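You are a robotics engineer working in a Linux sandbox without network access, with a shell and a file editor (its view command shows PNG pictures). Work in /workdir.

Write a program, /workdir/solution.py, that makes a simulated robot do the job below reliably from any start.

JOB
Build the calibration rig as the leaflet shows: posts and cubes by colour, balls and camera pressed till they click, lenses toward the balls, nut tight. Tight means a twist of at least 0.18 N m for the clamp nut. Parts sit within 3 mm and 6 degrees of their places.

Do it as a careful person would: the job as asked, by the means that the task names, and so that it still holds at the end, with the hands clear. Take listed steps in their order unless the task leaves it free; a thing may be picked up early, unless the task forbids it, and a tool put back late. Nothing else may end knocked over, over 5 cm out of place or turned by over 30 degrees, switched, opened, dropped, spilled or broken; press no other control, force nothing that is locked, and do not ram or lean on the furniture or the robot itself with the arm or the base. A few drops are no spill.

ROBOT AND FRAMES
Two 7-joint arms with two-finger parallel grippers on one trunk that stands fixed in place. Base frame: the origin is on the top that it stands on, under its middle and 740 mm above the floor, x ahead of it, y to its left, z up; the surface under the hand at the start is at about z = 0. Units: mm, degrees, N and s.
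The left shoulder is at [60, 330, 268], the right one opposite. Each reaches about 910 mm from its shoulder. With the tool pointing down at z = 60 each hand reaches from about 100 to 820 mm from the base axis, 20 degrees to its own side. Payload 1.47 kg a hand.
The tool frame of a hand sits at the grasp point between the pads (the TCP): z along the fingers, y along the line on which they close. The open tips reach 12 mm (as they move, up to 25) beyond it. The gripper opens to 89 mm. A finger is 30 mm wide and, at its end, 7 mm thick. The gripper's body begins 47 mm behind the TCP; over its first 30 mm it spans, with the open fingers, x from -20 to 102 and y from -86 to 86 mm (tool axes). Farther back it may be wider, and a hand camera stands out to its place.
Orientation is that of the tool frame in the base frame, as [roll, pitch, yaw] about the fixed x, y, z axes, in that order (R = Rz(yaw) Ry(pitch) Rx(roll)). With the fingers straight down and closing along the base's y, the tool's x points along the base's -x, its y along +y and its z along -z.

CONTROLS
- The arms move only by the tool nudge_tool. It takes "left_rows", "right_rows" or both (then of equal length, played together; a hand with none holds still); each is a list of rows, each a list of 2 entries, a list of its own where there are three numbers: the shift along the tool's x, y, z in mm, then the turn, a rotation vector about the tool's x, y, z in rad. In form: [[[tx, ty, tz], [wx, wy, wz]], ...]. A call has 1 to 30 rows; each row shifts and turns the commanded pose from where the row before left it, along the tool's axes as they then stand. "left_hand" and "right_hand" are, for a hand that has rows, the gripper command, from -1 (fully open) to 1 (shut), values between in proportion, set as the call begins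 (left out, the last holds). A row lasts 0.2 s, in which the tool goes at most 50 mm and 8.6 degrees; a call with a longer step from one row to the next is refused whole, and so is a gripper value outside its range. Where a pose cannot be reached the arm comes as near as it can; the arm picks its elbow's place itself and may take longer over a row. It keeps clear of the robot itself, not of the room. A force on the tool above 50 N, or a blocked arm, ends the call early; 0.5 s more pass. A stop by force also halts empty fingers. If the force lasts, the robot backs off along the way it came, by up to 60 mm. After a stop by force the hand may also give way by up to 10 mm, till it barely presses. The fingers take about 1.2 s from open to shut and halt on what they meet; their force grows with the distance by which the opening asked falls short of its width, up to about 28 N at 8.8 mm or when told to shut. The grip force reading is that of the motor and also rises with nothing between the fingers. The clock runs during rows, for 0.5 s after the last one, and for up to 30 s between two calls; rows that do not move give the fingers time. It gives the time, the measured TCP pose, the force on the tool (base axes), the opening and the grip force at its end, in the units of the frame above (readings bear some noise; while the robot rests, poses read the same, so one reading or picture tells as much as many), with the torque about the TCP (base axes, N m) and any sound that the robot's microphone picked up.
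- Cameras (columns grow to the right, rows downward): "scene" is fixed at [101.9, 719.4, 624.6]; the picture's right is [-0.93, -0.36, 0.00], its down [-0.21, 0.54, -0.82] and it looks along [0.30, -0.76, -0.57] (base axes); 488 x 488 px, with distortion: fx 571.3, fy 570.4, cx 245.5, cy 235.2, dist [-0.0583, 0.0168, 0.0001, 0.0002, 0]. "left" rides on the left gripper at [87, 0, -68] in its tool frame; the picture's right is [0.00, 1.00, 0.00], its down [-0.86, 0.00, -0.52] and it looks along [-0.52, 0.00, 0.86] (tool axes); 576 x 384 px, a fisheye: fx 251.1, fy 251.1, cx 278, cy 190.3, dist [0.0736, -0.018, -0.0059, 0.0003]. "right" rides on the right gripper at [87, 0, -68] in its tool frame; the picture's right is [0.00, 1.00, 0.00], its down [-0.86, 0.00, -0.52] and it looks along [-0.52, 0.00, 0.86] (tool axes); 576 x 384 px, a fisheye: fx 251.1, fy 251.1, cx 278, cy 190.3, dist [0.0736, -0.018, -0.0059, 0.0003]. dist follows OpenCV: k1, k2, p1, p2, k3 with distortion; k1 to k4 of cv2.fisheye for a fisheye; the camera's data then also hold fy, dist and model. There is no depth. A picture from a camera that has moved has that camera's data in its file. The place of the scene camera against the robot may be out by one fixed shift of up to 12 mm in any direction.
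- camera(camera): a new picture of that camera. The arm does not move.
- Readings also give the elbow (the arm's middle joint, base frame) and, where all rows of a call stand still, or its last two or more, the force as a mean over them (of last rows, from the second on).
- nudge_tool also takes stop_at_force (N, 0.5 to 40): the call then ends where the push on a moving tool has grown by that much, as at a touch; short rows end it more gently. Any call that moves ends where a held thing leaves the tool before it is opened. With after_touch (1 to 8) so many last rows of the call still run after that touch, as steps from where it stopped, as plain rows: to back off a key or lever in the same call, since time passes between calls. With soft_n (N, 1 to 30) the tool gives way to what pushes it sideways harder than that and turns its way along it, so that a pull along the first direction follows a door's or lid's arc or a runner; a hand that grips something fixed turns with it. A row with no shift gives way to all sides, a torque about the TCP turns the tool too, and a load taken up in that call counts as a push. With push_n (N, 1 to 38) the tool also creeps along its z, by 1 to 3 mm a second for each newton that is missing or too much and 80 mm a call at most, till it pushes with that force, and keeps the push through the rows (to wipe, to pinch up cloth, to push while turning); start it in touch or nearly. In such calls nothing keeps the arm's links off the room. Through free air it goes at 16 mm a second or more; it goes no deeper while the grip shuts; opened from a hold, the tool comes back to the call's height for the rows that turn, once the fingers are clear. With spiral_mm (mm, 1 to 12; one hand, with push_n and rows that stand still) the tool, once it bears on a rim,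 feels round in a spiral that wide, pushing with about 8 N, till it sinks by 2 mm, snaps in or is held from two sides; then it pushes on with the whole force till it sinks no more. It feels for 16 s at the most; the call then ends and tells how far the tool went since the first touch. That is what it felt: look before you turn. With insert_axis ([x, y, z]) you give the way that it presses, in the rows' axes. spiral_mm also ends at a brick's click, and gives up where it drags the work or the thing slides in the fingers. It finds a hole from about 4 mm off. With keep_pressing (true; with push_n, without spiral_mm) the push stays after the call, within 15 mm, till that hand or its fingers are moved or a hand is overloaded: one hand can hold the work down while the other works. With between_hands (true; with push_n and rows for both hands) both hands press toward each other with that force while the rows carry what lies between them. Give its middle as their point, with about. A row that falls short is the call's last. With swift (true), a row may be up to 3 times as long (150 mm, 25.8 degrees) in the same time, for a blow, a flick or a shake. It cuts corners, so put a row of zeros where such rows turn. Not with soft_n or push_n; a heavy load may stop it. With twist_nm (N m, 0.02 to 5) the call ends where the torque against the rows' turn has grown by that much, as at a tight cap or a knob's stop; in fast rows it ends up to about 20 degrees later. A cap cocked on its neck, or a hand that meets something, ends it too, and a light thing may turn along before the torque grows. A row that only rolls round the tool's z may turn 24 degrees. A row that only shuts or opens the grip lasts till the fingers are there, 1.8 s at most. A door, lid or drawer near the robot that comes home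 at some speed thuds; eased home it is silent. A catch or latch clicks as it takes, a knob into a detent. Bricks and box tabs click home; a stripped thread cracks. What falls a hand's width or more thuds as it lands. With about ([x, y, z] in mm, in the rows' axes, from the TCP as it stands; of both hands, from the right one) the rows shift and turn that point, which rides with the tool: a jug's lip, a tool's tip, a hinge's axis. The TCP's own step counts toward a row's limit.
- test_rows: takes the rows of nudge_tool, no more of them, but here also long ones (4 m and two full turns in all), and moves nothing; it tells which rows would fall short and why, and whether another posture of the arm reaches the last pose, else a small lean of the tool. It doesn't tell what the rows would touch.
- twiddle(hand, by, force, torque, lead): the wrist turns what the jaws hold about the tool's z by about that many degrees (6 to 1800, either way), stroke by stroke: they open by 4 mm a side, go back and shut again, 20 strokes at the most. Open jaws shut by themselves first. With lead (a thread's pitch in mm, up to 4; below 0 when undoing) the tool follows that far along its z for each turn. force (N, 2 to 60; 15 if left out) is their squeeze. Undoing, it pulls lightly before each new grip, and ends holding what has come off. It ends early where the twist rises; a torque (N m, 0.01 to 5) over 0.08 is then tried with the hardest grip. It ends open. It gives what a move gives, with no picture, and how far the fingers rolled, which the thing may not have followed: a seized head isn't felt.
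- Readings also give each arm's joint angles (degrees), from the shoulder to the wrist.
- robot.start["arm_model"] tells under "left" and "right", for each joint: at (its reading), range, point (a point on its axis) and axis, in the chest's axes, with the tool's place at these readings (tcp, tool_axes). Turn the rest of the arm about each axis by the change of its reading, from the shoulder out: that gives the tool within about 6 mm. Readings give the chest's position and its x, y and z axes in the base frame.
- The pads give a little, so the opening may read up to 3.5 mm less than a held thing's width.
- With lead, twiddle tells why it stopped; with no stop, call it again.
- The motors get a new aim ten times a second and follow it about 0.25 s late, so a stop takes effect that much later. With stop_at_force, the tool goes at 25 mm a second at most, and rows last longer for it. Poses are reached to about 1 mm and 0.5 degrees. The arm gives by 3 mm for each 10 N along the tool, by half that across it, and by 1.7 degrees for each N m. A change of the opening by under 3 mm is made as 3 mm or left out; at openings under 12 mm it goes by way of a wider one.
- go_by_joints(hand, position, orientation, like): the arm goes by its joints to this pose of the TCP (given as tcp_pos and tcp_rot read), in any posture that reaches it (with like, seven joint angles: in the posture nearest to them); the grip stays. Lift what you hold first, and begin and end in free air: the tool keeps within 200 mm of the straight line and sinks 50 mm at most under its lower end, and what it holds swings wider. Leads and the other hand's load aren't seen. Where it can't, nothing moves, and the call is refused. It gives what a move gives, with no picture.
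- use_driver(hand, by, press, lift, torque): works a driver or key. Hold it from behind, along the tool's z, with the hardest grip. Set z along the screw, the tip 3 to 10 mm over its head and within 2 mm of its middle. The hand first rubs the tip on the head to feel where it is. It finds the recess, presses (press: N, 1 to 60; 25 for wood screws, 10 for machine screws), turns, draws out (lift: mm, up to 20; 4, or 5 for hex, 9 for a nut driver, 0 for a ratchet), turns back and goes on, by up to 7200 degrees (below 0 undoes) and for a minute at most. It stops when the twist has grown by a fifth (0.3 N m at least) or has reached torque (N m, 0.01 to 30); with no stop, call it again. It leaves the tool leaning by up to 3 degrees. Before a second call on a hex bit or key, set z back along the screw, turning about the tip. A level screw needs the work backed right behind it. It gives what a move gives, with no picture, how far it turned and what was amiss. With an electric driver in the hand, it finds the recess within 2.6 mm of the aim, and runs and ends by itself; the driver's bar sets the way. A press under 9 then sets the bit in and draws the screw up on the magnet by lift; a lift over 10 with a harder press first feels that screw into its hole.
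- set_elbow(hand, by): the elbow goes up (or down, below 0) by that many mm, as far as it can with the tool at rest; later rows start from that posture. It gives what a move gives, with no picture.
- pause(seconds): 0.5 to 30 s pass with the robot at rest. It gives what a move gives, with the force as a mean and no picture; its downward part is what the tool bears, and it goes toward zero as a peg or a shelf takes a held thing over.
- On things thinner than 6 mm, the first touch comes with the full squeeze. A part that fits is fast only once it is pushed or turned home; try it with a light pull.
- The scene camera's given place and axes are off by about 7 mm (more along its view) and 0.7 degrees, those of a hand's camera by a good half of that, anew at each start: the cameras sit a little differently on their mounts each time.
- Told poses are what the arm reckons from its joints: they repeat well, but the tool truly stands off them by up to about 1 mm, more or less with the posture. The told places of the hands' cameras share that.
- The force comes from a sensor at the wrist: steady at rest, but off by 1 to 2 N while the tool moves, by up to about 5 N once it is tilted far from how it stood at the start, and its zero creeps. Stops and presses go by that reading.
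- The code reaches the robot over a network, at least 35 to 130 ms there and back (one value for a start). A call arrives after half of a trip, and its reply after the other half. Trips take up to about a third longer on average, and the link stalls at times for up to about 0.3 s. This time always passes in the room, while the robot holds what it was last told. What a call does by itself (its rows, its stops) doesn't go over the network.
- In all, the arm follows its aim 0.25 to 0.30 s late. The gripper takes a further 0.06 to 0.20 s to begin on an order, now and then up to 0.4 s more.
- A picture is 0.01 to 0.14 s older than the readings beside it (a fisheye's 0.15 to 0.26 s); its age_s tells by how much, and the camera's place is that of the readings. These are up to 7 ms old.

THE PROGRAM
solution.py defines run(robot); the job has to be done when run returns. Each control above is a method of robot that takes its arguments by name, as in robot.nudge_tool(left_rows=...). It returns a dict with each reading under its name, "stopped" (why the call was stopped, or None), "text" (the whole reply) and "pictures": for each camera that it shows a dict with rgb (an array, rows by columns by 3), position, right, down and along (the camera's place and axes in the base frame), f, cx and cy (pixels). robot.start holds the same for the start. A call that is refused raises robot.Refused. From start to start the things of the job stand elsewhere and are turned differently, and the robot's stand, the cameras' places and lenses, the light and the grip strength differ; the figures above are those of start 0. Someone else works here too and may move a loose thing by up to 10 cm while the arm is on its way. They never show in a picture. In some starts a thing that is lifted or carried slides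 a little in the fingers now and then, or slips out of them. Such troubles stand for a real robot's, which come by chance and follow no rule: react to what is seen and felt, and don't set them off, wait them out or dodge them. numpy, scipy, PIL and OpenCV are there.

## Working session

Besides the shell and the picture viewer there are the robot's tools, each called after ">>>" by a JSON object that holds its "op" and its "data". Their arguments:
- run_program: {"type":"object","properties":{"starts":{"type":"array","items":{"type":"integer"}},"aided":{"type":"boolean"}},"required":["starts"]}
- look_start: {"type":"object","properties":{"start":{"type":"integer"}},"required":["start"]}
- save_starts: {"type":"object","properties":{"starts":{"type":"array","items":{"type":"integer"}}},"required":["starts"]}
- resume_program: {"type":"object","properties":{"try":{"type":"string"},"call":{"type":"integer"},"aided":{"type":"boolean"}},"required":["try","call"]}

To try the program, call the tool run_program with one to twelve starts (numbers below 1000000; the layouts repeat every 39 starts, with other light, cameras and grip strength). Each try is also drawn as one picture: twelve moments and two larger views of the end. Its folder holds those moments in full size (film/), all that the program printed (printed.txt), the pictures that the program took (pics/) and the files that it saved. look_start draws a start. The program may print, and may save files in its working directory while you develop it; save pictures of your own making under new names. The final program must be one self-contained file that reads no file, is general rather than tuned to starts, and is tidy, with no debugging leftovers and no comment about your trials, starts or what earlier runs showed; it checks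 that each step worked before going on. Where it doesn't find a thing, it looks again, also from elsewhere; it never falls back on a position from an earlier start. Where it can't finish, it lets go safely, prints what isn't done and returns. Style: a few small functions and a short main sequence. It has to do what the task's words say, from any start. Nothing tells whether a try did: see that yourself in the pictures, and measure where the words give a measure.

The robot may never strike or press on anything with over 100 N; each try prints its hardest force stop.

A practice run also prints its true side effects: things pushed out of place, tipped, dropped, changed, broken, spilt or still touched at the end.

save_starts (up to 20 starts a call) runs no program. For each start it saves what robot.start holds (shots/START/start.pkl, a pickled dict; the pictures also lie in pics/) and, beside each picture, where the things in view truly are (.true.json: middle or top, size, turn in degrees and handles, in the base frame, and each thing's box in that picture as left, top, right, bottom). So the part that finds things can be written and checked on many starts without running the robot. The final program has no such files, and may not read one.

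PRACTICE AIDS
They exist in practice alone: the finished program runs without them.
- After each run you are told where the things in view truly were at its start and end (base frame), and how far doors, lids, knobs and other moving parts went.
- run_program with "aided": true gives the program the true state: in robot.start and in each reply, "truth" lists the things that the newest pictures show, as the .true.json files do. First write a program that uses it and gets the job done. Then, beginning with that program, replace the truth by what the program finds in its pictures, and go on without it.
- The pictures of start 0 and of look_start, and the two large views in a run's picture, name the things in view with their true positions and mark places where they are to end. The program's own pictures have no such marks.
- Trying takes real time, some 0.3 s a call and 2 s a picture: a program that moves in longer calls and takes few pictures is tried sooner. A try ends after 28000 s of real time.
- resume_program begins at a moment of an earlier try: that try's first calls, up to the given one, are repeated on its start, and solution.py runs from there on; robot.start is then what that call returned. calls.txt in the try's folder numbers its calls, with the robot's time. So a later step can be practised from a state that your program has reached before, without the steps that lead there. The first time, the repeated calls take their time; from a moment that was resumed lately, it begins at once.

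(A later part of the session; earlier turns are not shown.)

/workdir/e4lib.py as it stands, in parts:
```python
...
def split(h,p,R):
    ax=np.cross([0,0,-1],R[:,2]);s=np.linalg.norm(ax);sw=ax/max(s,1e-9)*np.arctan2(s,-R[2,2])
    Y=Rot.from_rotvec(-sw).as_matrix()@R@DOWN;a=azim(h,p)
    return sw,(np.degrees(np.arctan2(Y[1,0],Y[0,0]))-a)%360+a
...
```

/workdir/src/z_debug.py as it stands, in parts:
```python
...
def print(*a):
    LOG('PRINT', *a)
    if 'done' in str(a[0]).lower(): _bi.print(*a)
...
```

>>> {"op": "run_program", "data": {"starts": [99,100,101,102,1003,2010,3017,4024,5031,6038,7045,8052]}}

```text
start 99: the program ran to its end; ended at 1662 s after 940 calls; force stops 0; side effects: none; picture: runs/040_start99/film.png
truly, at the start (base frame, mm): rig base middle [375.0, 20.0, 17.0], turned -90.0 degrees; red post middle [392.0, -292.0, 29.0], turned -90.0 degrees; yellow post middle [392.0, -188.0, 39.0], turned -90.0 degrees; blue post middle [448.0, -240.0, 49.0], turned -90.0 degrees; red post middle [392.0, -240.0, 29.0], turned -90.0 degrees; blue post middle [448.0, -292.0, 49.0], turned -90.0 degrees; yellow post middle [448.0, -188.0, 39.0], turned -90.0 degrees; green tag cube middle [240.0, 57.0, 17.0], turned -150.0 degrees; orange tag cube middle [263.0, 217.0, 17.0], turned 75.0 degrees; camera mast middle [460.0, 220.0, 66.0], turned -90.0 degrees; camera bracket middle [538.0, 215.0, 9.0], turned 104.0 degrees; marker ball middle [239.0, -80.0, 11.0], turned 47.0 degrees; marker ball middle [138.0, -169.0, 11.0], turned -21.0 degrees; marker ball middle [272.0, -292.0, 19.0], turned -90.0 degrees; marker ball middle [351.0, -154.0, 11.0], turned -47.0 degrees; marker ball middle [328.0, -240.0, 19.0], turned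 -90.0 degrees
truly, at the end (base frame, mm): rig base middle [375.0, 20.0, 17.0], turned -90.0 degrees; red post middle [415.0, -93.0, 38.0], turned -7.0 degrees; yellow post middle [433.0, 45.0, 48.0], turned -16.0 degrees; blue post middle [335.0, -93.0, 58.0], turned -105.0 degrees; red post middle [317.0, 45.0, 38.0], turned 17.0 degrees; blue post middle [433.0, -25.0, 58.0], turned 6.0 degrees; yellow post middle [317.0, -25.0, 48.0], turned -16.0 degrees; green tag cube middle [318.0, 110.0, 29.0], turned -90.0 degrees; orange tag cube middle [431.0, 110.0, 29.0], turned 180.0 degrees; camera mast middle [375.0, 127.0, 75.0], turned -180.0 degrees; camera bracket middle [375.0, 104.0, 123.0], turned -90.0 degrees; marker ball middle [317.0, 45.0, 73.0], turned 105.0 degrees; marker ball middle [433.0, 45.0, 93.0], turned -165.0 degrees; marker ball middle [335.0, -93.0, 113.0], turned -127.0 degrees; marker ball middle [415.0, -93.0, 73.0], turned 151.0 degrees; marker ball middle [317.0, -25.0, 93.0], turned -114.0 degrees
orange cube: it isn't where it was seen
Done: the rig is built.

start 100: the program ran to its end; ended at 2916 s after 1576 calls; force stops 0; side effects: none; picture: runs/040_start100/film.png
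truly, at the start (base frame, mm): rig base middle [271.0, -123.0, 17.0], turned -4.0 degrees; red post middle [342.0, -392.0, 29.0], turned -90.0 degrees; yellow post middle [342.0, -288.0, 39.0], turned -90.0 degrees; blue post middle [398.0, -340.0, 49.0], turned -90.0 degrees; red post middle [342.0, -340.0, 29.0], turned -90.0 degrees; blue post middle [398.0, -392.0, 49.0], turned -90.0 degrees; yellow post middle [398.0, -288.0, 39.0], turned -90.0 degrees; green tag cube middle [330.0, 5.0, 17.0], turned -96.0 degrees; orange tag cube middle [129.0, 184.0, 17.0], turned -28.0 degrees; camera mast middle [410.0, 120.0, 66.0], turned -90.0 degrees; camera bracket middle [387.0, 200.0, 9.0], turned 133.0 degrees; marker ball middle [37.0, -198.0, 11.0], turned 92.0 degrees; marker ball middle [222.0, -340.0, 19.0], turned -90.0 degrees; marker ball middle [14.0, -254.0, 11.0], turned 77.0 degrees; marker ball middle [278.0, -288.0, 19.0], turned -90.0 degrees; marker ball middle [278.0, -340.0, 19.0], turned -90.0 degrees
truly, at the end (base frame, mm): rig base middle [271.0, -123.0, 17.0], turned -4.0 degrees; red post middle [242.0, -178.0, 38.0], turned 12.0 degrees; yellow post middle [312.0, -183.0, 48.0], turned -165.0 degrees; blue post middle [320.0, -68.0, 58.0], turned -38.0 degrees; red post middle [387.0, -91.0, 38.0], turned -49.0 degrees; blue post middle [381.0, -170.0, 58.0], turned -41.0 degrees; yellow post middle [251.0, -63.0, 48.0], turned -157.0 degrees; green tag cube middle [178.0, -172.0, 29.0], turned -94.0 degrees; orange tag cube middle [186.0, -60.0, 29.0], turned -4.0 degrees; camera mast middle [164.0, -115.0, 75.0], turned -4.0 degrees; camera bracket middle [387.0, 200.0, 9.0], turned 133.0 degrees; marker ball middle [320.0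, -68.0, 113.0], turned 89.0 degrees; marker ball middle [242.0, -178.0, 73.0], turned -66.0 degrees; marker ball middle [105.0, -200.0, 11.0], turned -106.0 degrees; marker ball middle [387.0, -91.0, 73.0], turned -120.0 degrees; marker ball middle [312.0, -183.0, 93.0], turned -125.0 degrees
ball: the arm has no free way
ball: the arm has no free way
ball: the arm has no free way
ball: it was pushed out of a tight spot
ball: it was pushed out of a tight spot
ball: it was pushed out of a tight spot
ball: it was pushed out of a tight spot
ball: it was pushed out of a tight spot
ball: it was pushed out of a tight spot
ball: it was pushed out of a tight spot
ball: it was pushed out of a tight spot
ball: it was pushed out of a tight spot
ball: it was pushed out of a tight spot
ball: it was pushed out of a tight spot
ball: it was pushed out of a tight spot
Not done (a part didn't go in): ball, bracket, nut, camera

start 101: the program ran to its end; ended at 2411 s after 1303 calls; force stops 0; side effects: none; picture: runs/040_start101/film.png
truly, at the start (base frame, mm): rig base middle [187.0, -29.0, 17.0], turned -91.0 degrees; red post middle [392.0, -342.0, 29.0], turned -90.0 degrees; yellow post middle [392.0, -238.0, 39.0], turned -90.0 degrees; blue post middle [448.0, -290.0, 49.0], turned -90.0 degrees; red post middle [392.0, -290.0, 29.0], turned -90.0 degrees; blue post middle [448.0, -342.0, 49.0], turned -90.0 degrees; yellow post middle [448.0, -238.0, 39.0], turned -90.0 degrees; green tag cube middle [348.0, 169.0, 17.0], turned 157.0 degrees; orange tag cube middle [216.0, 232.0, 17.0], turned 111.0 degrees; camera mast middle [460.0, 170.0, 66.0], turned -90.0 degrees; camera bracket middle [388.0, -44.0, 9.0], turned 135.0 degrees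; marker ball middle [333.0, -131.0, 11.0], turned -145.0 degrees; marker ball middle [58.0, -164.0, 11.0], turned -106.0 degrees; marker ball middle [174.0, -432.0, 11.0], turned -97.0 degrees; marker ball middle [328.0, -238.0, 19.0], turned -90.0 degrees; marker ball middle [328.0, -290.0, 19.0], turned -90.0 degrees
truly, at the end (base frame, mm): rig base middle [187.0, -29.0, 17.0], turned -91.0 degrees; yellow post middle [245.0, -5.0, 48.0], turned -97.0 degrees; blue post middle [146.0, -142.0, 58.0], turned -110.0 degrees; red post middle [129.0, -4.0, 38.0], turned -175.0 degrees; yellow post middle [129.0, -74.0, 48.0], turned 17.0 degrees; green tag cube middle [132.0, 61.0, 29.0], turned 89.0 degrees; orange tag cube middle [244.0, 60.0, 29.0], turned 179.0 degrees; camera mast middle [188.0, 77.0, 75.0], turned 179.0 degrees; camera bracket middle [188.0, 55.0, 123.0], turned -91.0 degrees; marker ball middle [245.0, -5.0, 93.0], turned -90.0 degrees; marker ball middle [226.0, -143.0, 73.0], turned -134.0 degrees; marker ball middle [129.0, -4.0, 73.0], turned -106.0 degrees; marker ball middle [146.0, -142.0, 113.0], turned -80.0 degrees; marker ball middle [129.0, -74.0, 93.0], turned -120.0 degrees; clamp nut middle [188.0, 75.0, 137.0], turned -154.0 degrees; stereo camera middle [188.0, 33.0, 142.0], turned -91.0 degrees
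ball: it slipped out of the fingers
ball: no grip reaches it
ball: it isn't where it was seen
ball: it isn't where it was seen
Done: the rig is built.

start 102: the program ran to its end; ended at 4128 s after 2533 calls; force stops 0; side effects: none; picture: runs/040_start102/film.png
truly, at the start (base frame, mm): rig base middle [277.0, -141.0, 17.0], turned 0.0 degrees; red post middle [392.0, -442.0, 29.0], turned -90.0 degrees; yellow post middle [392.0, -338.0, 39.0], turned -90.0 degrees; blue post middle [448.0, -390.0, 49.0], turned -90.0 degrees; red post middle [392.0, -390.0, 29.0], turned -90.0 degrees; blue post middle [448.0, -442.0, 49.0], turned -90.0 degrees; yellow post middle [448.0, -338.0, 39.0], turned -90.0 degrees; green tag cube middle [160.0, 25.0, 17.0], turned -53.0 degrees; orange tag cube middle [236.0, 130.0, 17.0], turned -66.0 degrees; camera mast middle [460.0, 70.0, 66.0], turned -90.0 degrees; camera bracket middle [445.0, 223.0, 9.0], turned 71.0 degrees; marker ball middle [334.0, -267.0, 11.0], turned -23.0 degrees; marker ball middle [152.0, -274.0, 11.0], turned 84.0 degrees; marker ball middle [116.0, -466.0, 11.0], turned -63.0 degrees; marker ball middle [328.0, -338.0, 19.0], turned -90.0 degrees; marker ball middle [328.0, -390.0, 19.0], turned -90.0 degrees
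truly, at the end (base frame, mm): rig base middle [277.0, -142.0, 17.0], turned 1.0 degrees; red post middle [389.0, -100.0, 38.0], turned 5.0 degrees; yellow post middle [251.0, -84.0, 48.0], turned -31.0 degrees; blue post middle [320.0, -83.0, 58.0], turned -138.0 degrees; red post middle [253.0, -200.0, 38.0], turned 29.0 degrees; blue post middle [390.0, -180.0, 58.0], turned -17.0 degrees; yellow post middle [322.0, -199.0, 48.0], turned -29.0 degrees; green tag cube middle [188.0, -199.0, 29.0], turned -89.0 degrees; orange tag cube middle [185.0, -87.0, 29.0], turned 1.0 degrees; camera mast middle [168.0, -143.0, 75.0], turned 1.0 degrees; camera bracket middle [445.0, 223.0, 9.0], turned 71.0 degrees; marker ball middle [390.0, -180.0, 113.0], turned -44.0 degrees; marker ball middle [389.0, -100.0, 73.0], turned 2.0 degrees; marker ball middle [253.0, -200.0, 73.0], turned -146.0 degrees; marker ball middle [322.0, -199.0, 93.0], turned -144.0 degrees; marker ball middle [320.0, -83.0, 113.0], turned -134.0 degrees
ball: it didn't click
ball: it didn't click
ball: it didn't click
ball: it didn't click
ball: it isn't where it was seen
ball: it didn't click
ball: it didn't click
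ball: it didn't click
ball: it didn't click
ball: it didn't click
ball: it didn't click
ball: it didn't click
ball: it didn't click
Not done (a part didn't go in): ball, bracket, nut, camera

start 1003: the program ran to its end; ended at 1469 s after 835 calls; force stops 0; side effects: none; picture: runs/040_start1003/film.png
truly, at the start (base frame, mm): rig base middle [319.0, 80.0, 17.0], turned 155.0 degrees; red post middle [342.0, -242.0, 29.0], turned -90.0 degrees; yellow post middle [342.0, -138.0, 39.0], turned -90.0 degrees; blue post middle [398.0, -190.0, 49.0], turned -90.0 degrees; red post middle [342.0, -190.0, 29.0], turned -90.0 degrees; blue post middle [398.0, -242.0, 49.0], turned -90.0 degrees; yellow post middle [398.0, -138.0, 39.0], turned -90.0 degrees; green tag cube middle [186.0, 315.0, 17.0], turned -124.0 degrees; orange tag cube middle [302.0, 333.0, 17.0], turned -12.0 degrees; camera mast middle [410.0, 270.0, 66.0], turned -90.0 degrees; camera bracket middle [482.0, 283.0, 9.0], turned 99.0 degrees; marker ball middle [102.0, -34.0, 11.0], turned 28.0 degrees; marker ball middle [222.0, -190.0, 19.0], turned -90.0 degrees; marker ball middle [352.0, -363.0, 11.0], turned 24.0 degrees; marker ball middle [306.0, -101.0, 11.0], turned 14.0 degrees; marker ball middle [278.0, -190.0, 19.0], turned -90.0 degrees
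truly, at the end (base frame, mm): rig base middle [319.0, 80.0, 17.0], turned 155.0 degrees; red post middle [367.0, 122.0, 38.0], turned -56.0 degrees; yellow post middle [304.0, 151.0, 48.0], turned -132.0 degrees; blue post middle [254.0, 47.0, 58.0], turned -149.0 degrees; red post middle [200.0, 93.0, 38.0], turned -72.0 degrees; blue post middle [234.0, 164.0, 58.0], turned -71.0 degrees; yellow post middle [317.0, 16.0, 48.0], turned 25.0 degrees; green tag cube middle [424.0, 92.0, 29.0], turned -25.0 degrees; orange tag cube middle [377.0, -9.0, 29.0], turned -115.0 degrees; camera mast middle [416.0, 34.0, 75.0], turned -115.0 degrees; camera bracket middle [395.0, 44.0, 123.0], turned 154.0 degrees; marker ball middle [367.0, 122.0, 73.0], turned -11.0 degrees; marker ball middle [200.0, 93.0, 73.0], turned -132.0 degrees; marker ball middle [317.0, 16.0, 93.0], turned -159.0 degrees; marker ball middle [304.0, 151.0, 93.0], turned -115.0 degrees; marker ball middle [234.0, 164.0, 113.0], turned -67.0 degrees
Done: the rig is built.

start 2010: the program ran to its end; ended at 2095 s after 1144 calls; force stops 0; side effects: none; picture: runs/040_start2010/film.png
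truly, at the start (base frame, mm): rig base middle [375.0, 20.0, 17.0], turned -90.0 degrees; red post middle [392.0, -292.0, 29.0], turned -90.0 degrees; yellow post middle [392.0, -188.0, 39.0], turned -90.0 degrees; blue post middle [448.0, -240.0, 49.0], turned -90.0 degrees; red post middle [392.0, -240.0, 29.0], turned -90.0 degrees; blue post middle [448.0, -292.0, 49.0], turned -90.0 degrees; yellow post middle [448.0, -188.0, 39.0], turned -90.0 degrees; green tag cube middle [240.0, 57.0, 17.0], turned -150.0 degrees; orange tag cube middle [263.0, 217.0, 17.0], turned 75.0 degrees; camera mast middle [460.0, 220.0, 66.0], turned -90.0 degrees; camera bracket middle [538.0, 215.0, 9.0], turned 104.0 degrees; marker ball middle [239.0, -80.0, 11.0], turned 47.0 degrees; marker ball middle [138.0, -169.0, 11.0], turned -21.0 degrees; marker ball middle [272.0, -292.0, 19.0], turned -90.0 degrees; marker ball middle [351.0, -154.0, 11.0], turned -47.0 degrees; marker ball middle [328.0, -240.0, 19.0], turned -90.0 degrees
truly, at the end (base frame, mm): rig base middle [375.0, 20.0, 17.0], turned -90.0 degrees; yellow post middle [433.0, 45.0, 48.0], turned -68.0 degrees; blue post middle [335.0, -93.0, 58.0], turned -1.0 degrees; red post middle [317.0, 45.0, 38.0], turned -30.0 degrees; blue post middle [433.0, -25.0, 58.0], turned -24.0 degrees; yellow post middle [317.0, -25.0, 48.0], turned -105.0 degrees; green tag cube middle [318.0, 110.0, 29.0], turned -90.0 degrees; orange tag cube middle [431.0, 110.0, 29.0], turned 90.0 degrees; camera mast middle [375.0, 127.0, 75.0], turned -180.0 degrees; camera bracket middle [375.0, 104.0, 123.0], turned -90.0 degrees; marker ball middle [317.0, 45.0, 73.0], turned 91.0 degrees; marker ball middle [433.0, -25.0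, 113.0], turned 80.0 degrees; marker ball middle [317.0, -25.0, 93.0], turned -105.0 degrees; marker ball middle [433.0, 45.0, 93.0], turned -45.0 degrees; marker ball middle [335.0, -93.0, 113.0], turned -116.0 degrees; marker ball middle [415.0, -93.0, 73.0], turned -89.0 degrees
ball: it isn't where it was seen
camera: it slipped out of the fingers
Done: the rig is built.

start 3017: the program ran to its end; ended at 2224 s after 1160 calls; force stops 0; side effects: none; picture: runs/040_start3017/film.png
truly, at the start (base frame, mm): rig base middle [283.0, 115.0, 17.0], turned 5.0 degrees; red post middle [292.0, -242.0, 29.0], turned -90.0 degrees; yellow post middle [292.0, -138.0, 39.0], turned -90.0 degrees; blue post middle [348.0, -190.0, 49.0], turned -90.0 degrees; red post middle [292.0, -190.0, 29.0], turned -90.0 degrees; blue post middle [348.0, -242.0, 49.0], turned -90.0 degrees; yellow post middle [348.0, -138.0, 39.0], turned -90.0 degrees; green tag cube middle [36.0, 152.0, 17.0], turned 54.0 degrees; orange tag cube middle [275.0, 410.0, 17.0], turned -96.0 degrees; camera mast middle [360.0, 270.0, 66.0], turned -90.0 degrees; camera bracket middle [112.0, 447.0, 9.0], turned -71.0 degrees; marker ball middle [105.0, 47.0, 11.0], turned -108.0 degrees; marker ball middle [67.0, -225.0, 11.0], turned -75.0 degrees; marker ball middle [232.0, -312.0, 11.0], turned -17.0 degrees; marker ball middle [228.0, -138.0, 19.0], turned -90.0 degrees; marker ball middle [228.0, -190.0, 19.0], turned -90.0 degrees
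truly, at the end (base frame, mm): rig base middle [283.0, 115.0, 17.0], turned 5.0 degrees; red post middle [392.0, 165.0, 38.0], turned -119.0 degrees; yellow post middle [333.0, 61.0, 48.0], turned -111.0 degrees; blue post middle [399.0, 85.0, 58.0], turned 46.0 degrees; red post middle [263.0, 55.0, 38.0], turned -75.0 degrees; blue post middle [323.0, 177.0, 58.0], turned -61.0 degrees; yellow post middle [253.0, 170.0, 48.0], turned -88.0 degrees; green tag cube middle [199.0, 51.0, 29.0], turned 5.0 degrees; orange tag cube middle [189.0, 162.0, 29.0], turned -175.0 degrees; camera mast middle [177.0, 106.0, 75.0], turned -175.0 degrees; camera bracket middle [199.0, 108.0, 123.0], turned 5.0 degrees; marker ball middle [392.0, 165.0, 73.0], turned -24.0 degrees; marker ball middle [323.0, 177.0, 113.0], turned -166.0 degrees; marker ball middle [399.0, 85.0, 113.0], turned -11.0 degrees; marker ball middle [263.0, 55.0, 73.0], turned -2.0 degrees; marker ball middle [333.0, 61.0, 93.0], turned -59.0 degrees
orange cube: it has moved
orange cube: it isn't where it was seen
Done: the rig is built.

start 4024: the program ran to its end; ended at 1840 s after 978 calls; force stops 0; side effects: none; picture: runs/040_start4024/film.png
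truly, at the start (base frame, mm): rig base middle [332.0, -14.0, 17.0], turned 164.0 degrees; red post middle [342.0, -342.0, 29.0], turned -90.0 degrees; yellow post middle [342.0, -238.0, 39.0], turned -90.0 degrees; blue post middle [398.0, -290.0, 49.0], turned -90.0 degrees; red post middle [342.0, -290.0, 29.0], turned -90.0 degrees; blue post middle [398.0, -342.0, 49.0], turned -90.0 degrees; yellow post middle [398.0, -238.0, 39.0], turned -90.0 degrees; green tag cube middle [125.0, 54.0, 17.0], turned 22.0 degrees; orange tag cube middle [109.0, 188.0, 17.0], turned -119.0 degrees; camera mast middle [410.0, 170.0, 66.0], turned -90.0 degrees; camera bracket middle [364.0, 248.0, 9.0], turned 117.0 degrees; marker ball middle [214.0, -177.0, 11.0], turned 23.0 degrees; marker ball middle [222.0, -290.0, 19.0], turned -90.0 degrees; marker ball middle [115.0, -224.0, 11.0], turned 42.0 degrees; marker ball middle [278.0, -238.0, 19.0], turned -90.0 degrees; marker ball middle [278.0, -290.0, 19.0], turned -90.0 degrees
truly, at the end (base frame, mm): rig base middle [332.0, -14.0, 17.0], turned 164.0 degrees; red post middle [212.0, -23.0, 38.0], turned 37.0 degrees; yellow post middle [340.0, -77.0, 48.0], turned -75.0 degrees; blue post middle [234.0, 54.0, 58.0], turned -70.0 degrees; red post middle [372.0, 35.0, 38.0], turned -41.0 degrees; blue post middle [273.0, -58.0, 58.0], turned -74.0 degrees; green tag cube middle [433.0, 16.0, 29.0], turned 74.0 degrees; orange tag cube middle [403.0, -93.0, 29.0], turned 164.0 degrees; camera mast middle [434.0, -43.0, 75.0], turned -16.0 degrees; camera bracket middle [413.0, -37.0, 123.0], turned 164.0 degrees; marker ball middle [372.0, 35.0, 73.0], turned 28.0 degrees; marker ball middle [234.0, 54.0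, 113.0], turned -31.0 degrees; marker ball middle [340.0, -77.0, 93.0], turned 177.0 degrees; marker ball middle [212.0, -23.0, 73.0], turned -149.0 degrees; clamp nut middle [433.0, -43.0, 137.0], turned 156.0 degrees; stereo camera middle [392.0, -31.0, 142.0], turned 164.0 degrees
Done: the rig is built.

start 5031: the program ran to its end; ended at 1578 s after 881 calls; force stops 0; side effects: none; picture: runs/040_start5031/film.png
truly, at the start (base frame, mm): rig base middle [300.0, -13.0, 17.0], turned -16.0 degrees; red post middle [392.0, -342.0, 29.0], turned -90.0 degrees; yellow post middle [392.0, -238.0, 39.0], turned -90.0 degrees; blue post middle [448.0, -290.0, 49.0], turned -90.0 degrees; red post middle [392.0, -290.0, 29.0], turned -90.0 degrees; blue post middle [448.0, -342.0, 49.0], turned -90.0 degrees; yellow post middle [448.0, -238.0, 39.0], turned -90.0 degrees; green tag cube middle [274.0, 199.0, 17.0], turned -115.0 degrees; orange tag cube middle [396.0, 254.0, 17.0], turned -39.0 degrees; camera mast middle [460.0, 170.0, 66.0], turned -90.0 degrees; camera bracket middle [127.0, 208.0, 9.0], turned -114.0 degrees; marker ball middle [186.0, -163.0, 11.0], turned 66.0 degrees; marker ball middle [177.0, -215.0, 11.0], turned 77.0 degrees; marker ball middle [216.0, -321.0, 11.0], turned 2.0 degrees; marker ball middle [362.0, -236.0, 11.0], turned -21.0 degrees; marker ball middle [328.0, -290.0, 19.0], turned -90.0 degrees
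truly, at the end (base frame, mm): rig base middle [300.0, -13.0, 17.0], turned -16.0 degrees; red post middle [260.0, -62.0, 38.0], turned -37.0 degrees; yellow post middle [327.0, -81.0, 48.0], turned -174.0 degrees; blue post middle [360.0, 30.0, 58.0], turned -130.0 degrees; red post middle [420.0, -6.0, 38.0], turned -94.0 degrees; blue post middle [397.0, -83.0, 58.0], turned -49.0 degrees; yellow post middle [293.0, 50.0, 48.0], turned -8.0 degrees; green tag cube middle [198.0, -42.0, 29.0], turned 163.0 degrees; orange tag cube middle [230.0, 67.0, 29.0], turned 74.0 degrees; camera mast middle [198.0, 17.0, 75.0], turned -16.0 degrees; camera bracket middle [220.0, 11.0, 123.0], turned -17.0 degrees; marker ball middle [420.0, -6.0, 73.0], turned -121.0 degrees; marker ball middle [260.0, -62.0, 73.0], turned -151.0 degrees; marker ball middle [360.0, 30.0, 113.0], turned -167.0 degrees; marker ball middle [397.0, -83.0, 113.0], turned 62.0 degrees; marker ball middle [327.0, -81.0, 93.0], turned -164.0 degrees
Done: the rig is built.

start 6038: the program ran to its end; ended at 2096 s after 1118 calls; force stops 0; side effects: none; picture: runs/040_start6038/film.png
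truly, at the start (base frame, mm): rig base middle [314.0, 9.0, 17.0], turned -30.0 degrees; red post middle [392.0, -292.0, 29.0], turned -90.0 degrees; yellow post middle [392.0, -188.0, 39.0], turned -90.0 degrees; blue post middle [448.0, -240.0, 49.0], turned -90.0 degrees; red post middle [392.0, -240.0, 29.0], turned -90.0 degrees; blue post middle [448.0, -292.0, 49.0], turned -90.0 degrees; yellow post middle [448.0, -188.0, 39.0], turned -90.0 degrees; green tag cube middle [180.0, 196.0, 17.0], turned 11.0 degrees; orange tag cube middle [186.0, 309.0, 17.0], turned -161.0 degrees; camera mast middle [460.0, 220.0, 66.0], turned -90.0 degrees; camera bracket middle [354.0, 390.0, 9.0], turned 101.0 degrees; marker ball middle [162.0, -162.0, 11.0], turned -8.0 degrees; marker ball middle [244.0, -269.0, 12.0], turned -104.0 degrees; marker ball middle [370.0, -418.0, 11.0], turned 72.0 degrees; marker ball middle [359.0, -186.0, 11.0], turned -147.0 degrees; marker ball middle [328.0, -240.0, 19.0], turned -90.0 degrees
truly, at the end (base frame, mm): rig base middle [314.0, 9.0, 17.0], turned -30.0 degrees; red post middle [264.0, -28.0, 38.0], turned -27.0 degrees; yellow post middle [322.0, 72.0, 48.0], turned -138.0 degrees; blue post middle [392.0, -82.0, 58.0], turned -101.0 degrees; red post middle [432.0, -13.0, 38.0], turned -148.0 degrees; blue post middle [382.0, 37.0, 58.0], turned 18.0 degrees; yellow post middle [324.0, -63.0, 48.0], turned -103.0 degrees; green tag cube middle [209.0, 6.0, 29.0], turned -120.0 degrees; orange tag cube middle [265.0, 103.0, 29.0], turned 149.0 degrees; camera mast middle [222.0, 63.0, 75.0], turned 150.0 degrees; camera bracket middle [242.0, 52.0, 123.0], turned -31.0 degrees; marker ball middle [382.0, 37.0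, 113.0], turned 180.0 degrees; marker ball middle [322.0, 72.0, 93.0], turned -80.0 degrees; marker ball middle [264.0, -28.0, 73.0], turned -150.0 degrees; marker ball middle [432.0, -13.0, 73.0], turned -135.0 degrees; marker ball middle [324.0, -63.0, 93.0], turned -71.0 degrees
green cube: the arm has no free way
Done: the rig is built.

start 7045: the program ran to its end; ended at 1714 s after 956 calls; force stops 0; side effects: none; picture: runs/040_start7045/film.png
truly, at the start (base frame, mm): rig base middle [331.0, 173.0, 17.0], turned 39.0 degrees; red post middle [392.0, -142.0, 29.0], turned -90.0 degrees; yellow post middle [392.0, -38.0, 39.0], turned -90.0 degrees; blue post middle [448.0, -90.0, 49.0], turned -90.0 degrees; red post middle [392.0, -90.0, 29.0], turned -90.0 degrees; blue post middle [448.0, -142.0, 49.0], turned -90.0 degrees; yellow post middle [448.0, -38.0, 39.0], turned -90.0 degrees; green tag cube middle [227.0, 397.0, 17.0], turned -74.0 degrees; orange tag cube middle [121.0, 458.0, 17.0], turned -155.0 degrees; camera mast middle [460.0, 370.0, 66.0], turned -90.0 degrees; camera bracket middle [332.0, 590.0, 9.0], turned -86.0 degrees; marker ball middle [118.0, 43.0, 11.0], turned -62.0 degrees; marker ball middle [272.0, -90.0, 19.0], turned -90.0 degrees; marker ball middle [111.0, -61.0, 11.0], turned 136.0 degrees; marker ball middle [322.0, -12.0, 12.0], turned 142.0 degrees; marker ball middle [328.0, -90.0, 19.0], turned -90.0 degrees
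truly, at the end (base frame, mm): rig base middle [331.0, 173.0, 17.0], turned 39.0 degrees; red post middle [394.0, 275.0, 38.0], turned -23.0 degrees; yellow post middle [276.0, 203.0, 48.0], turned 16.0 degrees; blue post middle [330.0, 247.0, 58.0], turned -140.0 degrees; red post middle [348.0, 112.0, 38.0], turned -64.0 degrees; blue post middle [444.0, 213.0, 58.0], turned -40.0 degrees; yellow post middle [403.0, 156.0, 48.0], turned -26.0 degrees; green tag cube middle [297.0, 73.0, 29.0], turned -141.0 degrees; orange tag cube middle [226.0, 160.0, 29.0], turned -141.0 degrees; camera mast middle [248.0, 106.0, 75.0], turned -141.0 degrees; camera bracket middle [266.0, 120.0, 123.0], turned 39.0 degrees; marker ball middle [394.0, 275.0, 73.0], turned 11.0 degrees; marker ball middle [330.0, 247.0, 113.0], turned -130.0 degrees; marker ball middle [403.0, 156.0, 93.0], turned -156.0 degrees; marker ball middle [348.0, 112.0, 73.0], turned -85.0 degrees; marker ball middle [444.0, 213.0, 113.0], turned -140.0 degrees
Done: the rig is built.

start 8052: the program ran to its end; ended at 1474 s after 809 calls; force stops 0; side effects: none; picture: runs/040_start8052/film.png
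truly, at the start (base frame, mm): rig base middle [461.0, 38.0, 17.0], turned -85.0 degrees; red post middle [392.0, -242.0, 29.0], turned -90.0 degrees; yellow post middle [392.0, -138.0, 39.0], turned -90.0 degrees; blue post middle [448.0, -190.0, 49.0], turned -90.0 degrees; red post middle [392.0, -190.0, 29.0], turned -90.0 degrees; blue post middle [448.0, -242.0, 49.0], turned -90.0 degrees; yellow post middle [448.0, -138.0, 39.0], turned -90.0 degrees; green tag cube middle [304.0, 131.0, 17.0], turned -59.0 degrees; orange tag cube middle [152.0, 246.0, 17.0], turned 93.0 degrees; camera mast middle [460.0, 270.0, 66.0], turned -90.0 degrees; camera bracket middle [332.0, 341.0, 9.0], turned 9.0 degrees; marker ball middle [185.0, -160.0, 11.0], turned 104.0 degrees; marker ball middle [272.0, -190.0, 19.0], turned -90.0 degrees; marker ball middle [167.0, -244.0, 11.0], turned 74.0 degrees; marker ball middle [328.0, -138.0, 19.0], turned -90.0 degrees; marker ball middle [328.0, -190.0, 19.0], turned -90.0 degrees
truly, at the end (base frame, mm): rig base middle [461.0, 38.0, 17.0], turned -85.0 degrees; red post middle [511.0, -71.0, 38.0], turned -78.0 degrees; yellow post middle [407.0, -12.0, 48.0], turned -35.0 degrees; blue post middle [522.0, -2.0, 58.0], turned -28.0 degrees; red post middle [401.0, 57.0, 38.0], turned 40.0 degrees; blue post middle [432.0, -78.0, 58.0], turned -60.0 degrees; yellow post middle [516.0, 68.0, 48.0], turned -104.0 degrees; green tag cube middle [397.0, 122.0, 29.0], turned 96.0 degrees; orange tag cube middle [508.0, 132.0, 29.0], turned 96.0 degrees; camera mast middle [451.0, 144.0, 75.0], turned -175.0 degrees; camera bracket middle [452.0, 121.0, 123.0], turned -85.0 degrees; marker ball middle [401.0, 57.0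, 73.0], turned 81.0 degrees; marker ball middle [516.0, 68.0, 93.0], turned -158.0 degrees; marker ball middle [522.0, -2.0, 113.0], turned 170.0 degrees; marker ball middle [511.0, -71.0, 73.0], turned -115.0 degrees; marker ball middle [407.0, -12.0, 93.0], turned -130.0 degrees
Done: the rig is built.
```

```bash
cd /workdir && cat > sheet2.py <<'EOF'
import sys,glob,os,numpy as np
from PIL import Image,ImageDraw
d='runs/'+sys.argv[1];lo,hi,n=map(int,sys.argv[2:5]);cols=int(sys.argv[5]) if len(sys.argv)>5 else 4
num=lambda p:int(os.path.basename(p).split('_')[0])
ps=[p for p in sorted(glob.glob(d+'/pics/*.png'),key=num) if lo<=num(p)<=hi]
print(len(ps))
ps=[ps[i] for i in np.unique(np.linspace(0,len(ps)-1,n).round().astype(int))]
w=1536//cols;h=w*2//3
S=Image.new('RGB',(cols*w,-(-len(ps)//cols)*h))
for i,p in enumerate(ps):
    im=Image.open(p).convert('RGB').resize((w,h),Image.LANCZOS);im=Image.fromarray((255*(np.asarray(im)/255)**0.75).astype('uint8'));ImageDraw.Draw(im).text((3,3),os.path.basename(p),fill='yellow');S.paste(im,(i%cols*w,i//cols*h))
S.save('/tmp/s_%s.png'%sys.argv[1])
EOF
python sheet2.py 040_start100 1000 2000 12; python sheet2.py 040_start102 700 1300 16
```

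```text
109
91
```

View /tmp/s_040_start100.png

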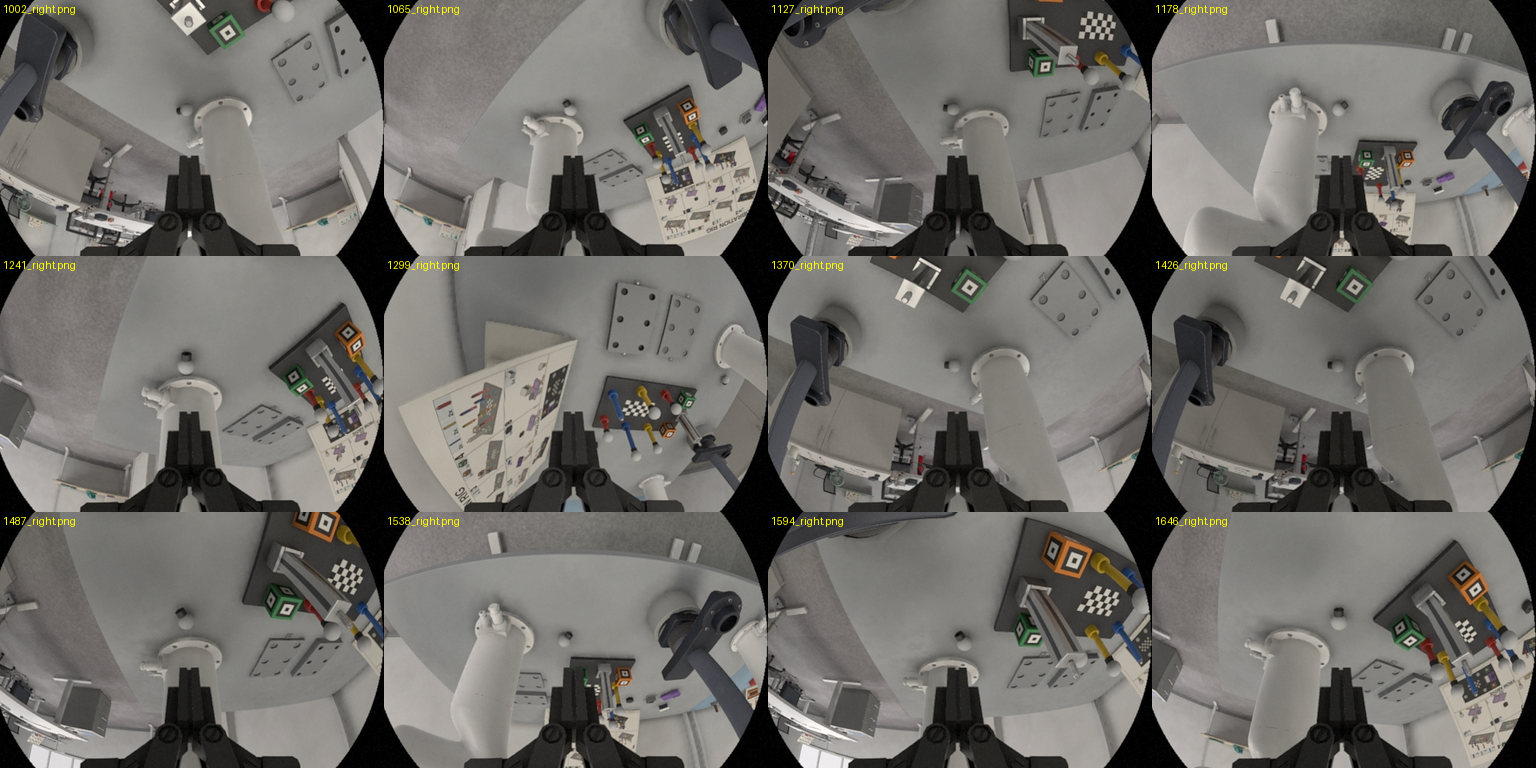

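View /tmp/s_040_start102.png

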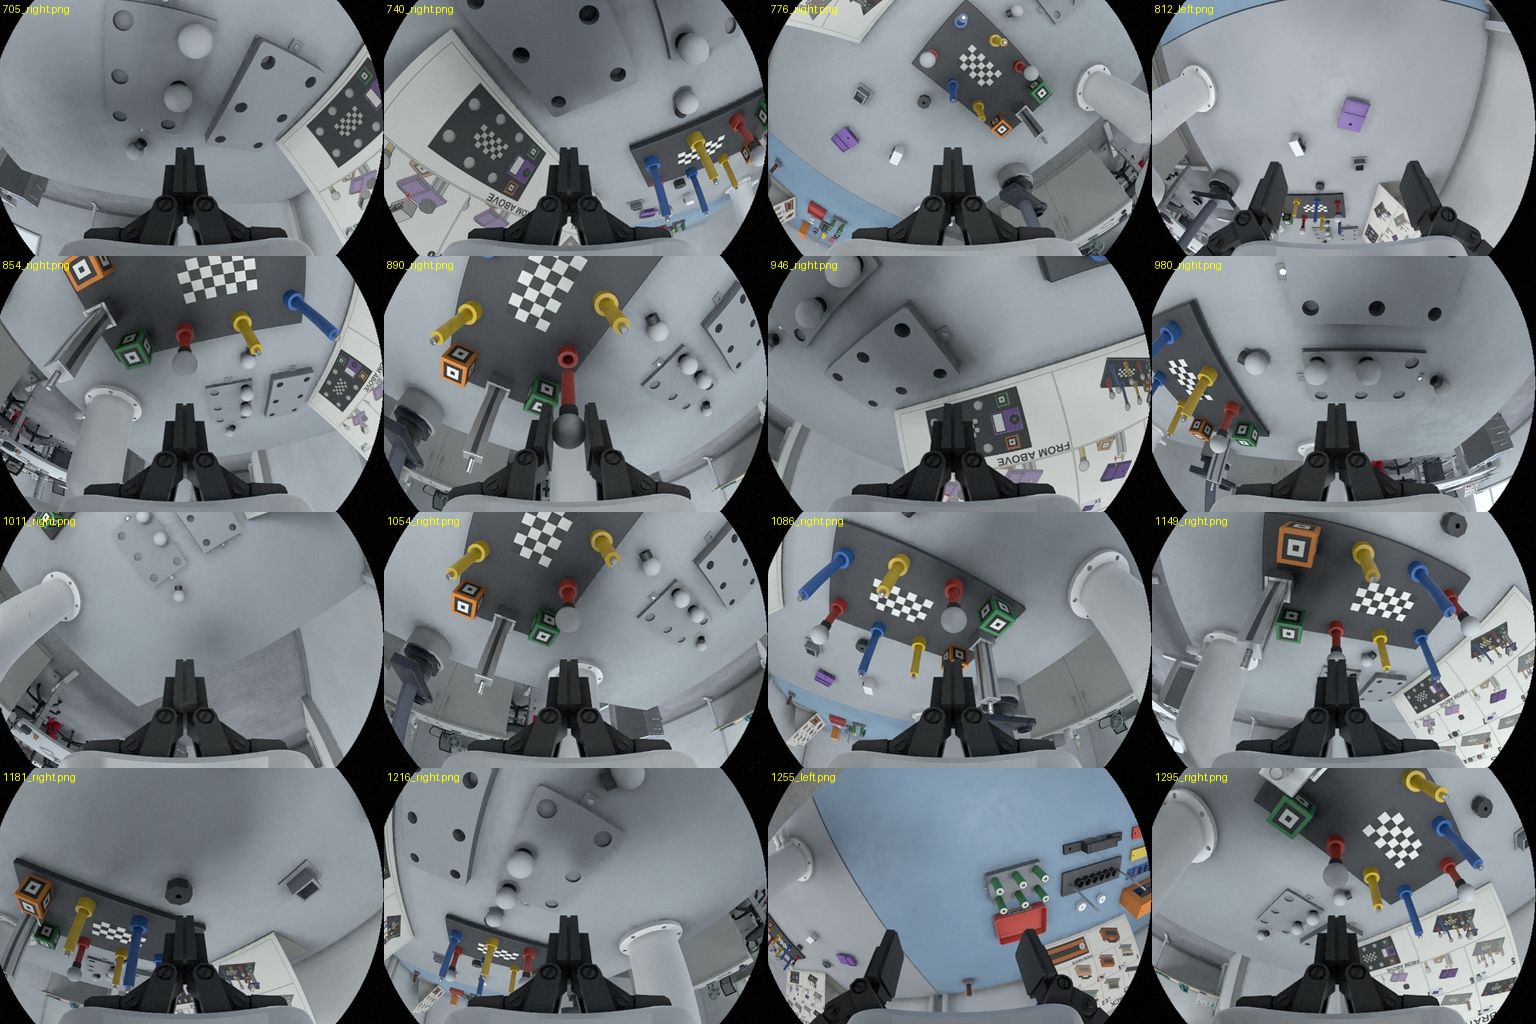

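```bash
cd /workdir && ls runs/040_start102/pics/*.png | sed 's/.*\///; s/_.*//' | sort -n | awk '$1>480 && $1<700' | tr '\n' ' '; echo; awk '$1>545 && $1<660 {printf "%s:%.1f%s ", $1, $2-p, ($4=="nudge_tool"?"":substr($4,1,3))} {p=$2}' runs/040_start102/calls.txt; echo; python sheet2.py 040_start102 575 690 9 3
```

```text
484 489 496 509 526 531 537 552 616 621 627 634 641 656 686 690 695 699 
546:1.0 547:1.0 548:1.3 549:1.2 550:2.0 551:1.1 552:2.2 553:2.1 554:1.4go_ 555:2.2 556:3.5 557:1.2 558:1.4 559:1.8 560:1.9 561:1.0pau 562:0.1cam 563:0.9 564:3.5 565:2.8 566:1.0pau 567:0.1cam 568:0.9 569:3.8 570:3.5 571:3.2 572:1.1pau 573:0.1cam 574:0.9 575:3.1 576:2.7 577:2.4 578:1.1pau 579:0.1cam 580:5.0 581:0.9 582:1.9 583:1.6 584:2.2 585:1.1pau 586:0.1cam 587:1.0 588:2.1 589:0.8 590:0.8 591:0.9 592:1.4 593:1.4 594:1.2 595:1.1go_ 596:1.4go_ 597:3.4 598:3.0 599:3.0 600:1.1pau 601:0.1cam 602:1.2 603:0.9 604:0.8 605:1.2 606:3.0 607:1.0 608:1.1 609:1.0 610:1.0 611:1.2 612:1.2 613:1.0 614:2.1 615:1.2 616:1.6 617:0.8 618:2.9 619:1.0 620:1.3 621:1.2 622:1.2 623:1.2 624:1.2 625:1.2 626:1.2 627:1.0 628:2.1 629:1.1pau 630:0.1cam 631:0.8 632:3.3 633:1.1pau 634:0.1cam 635:0.8 636:3.4 637:2.8 638:1.2pau 639:0.1cam 640:11.2 641:2.0 642:1.1pau 643:0.1cam 644:0.8 645:3.4 646:2.8 647:1.2pau 648:0.1cam 649:0.8 650:3.9 651:3.5 652:3.2 653:1.0pau 654:0.1cam 655:0.9 656:3.0 657:2.8 658:2.4 659:1.1pau 
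8
```

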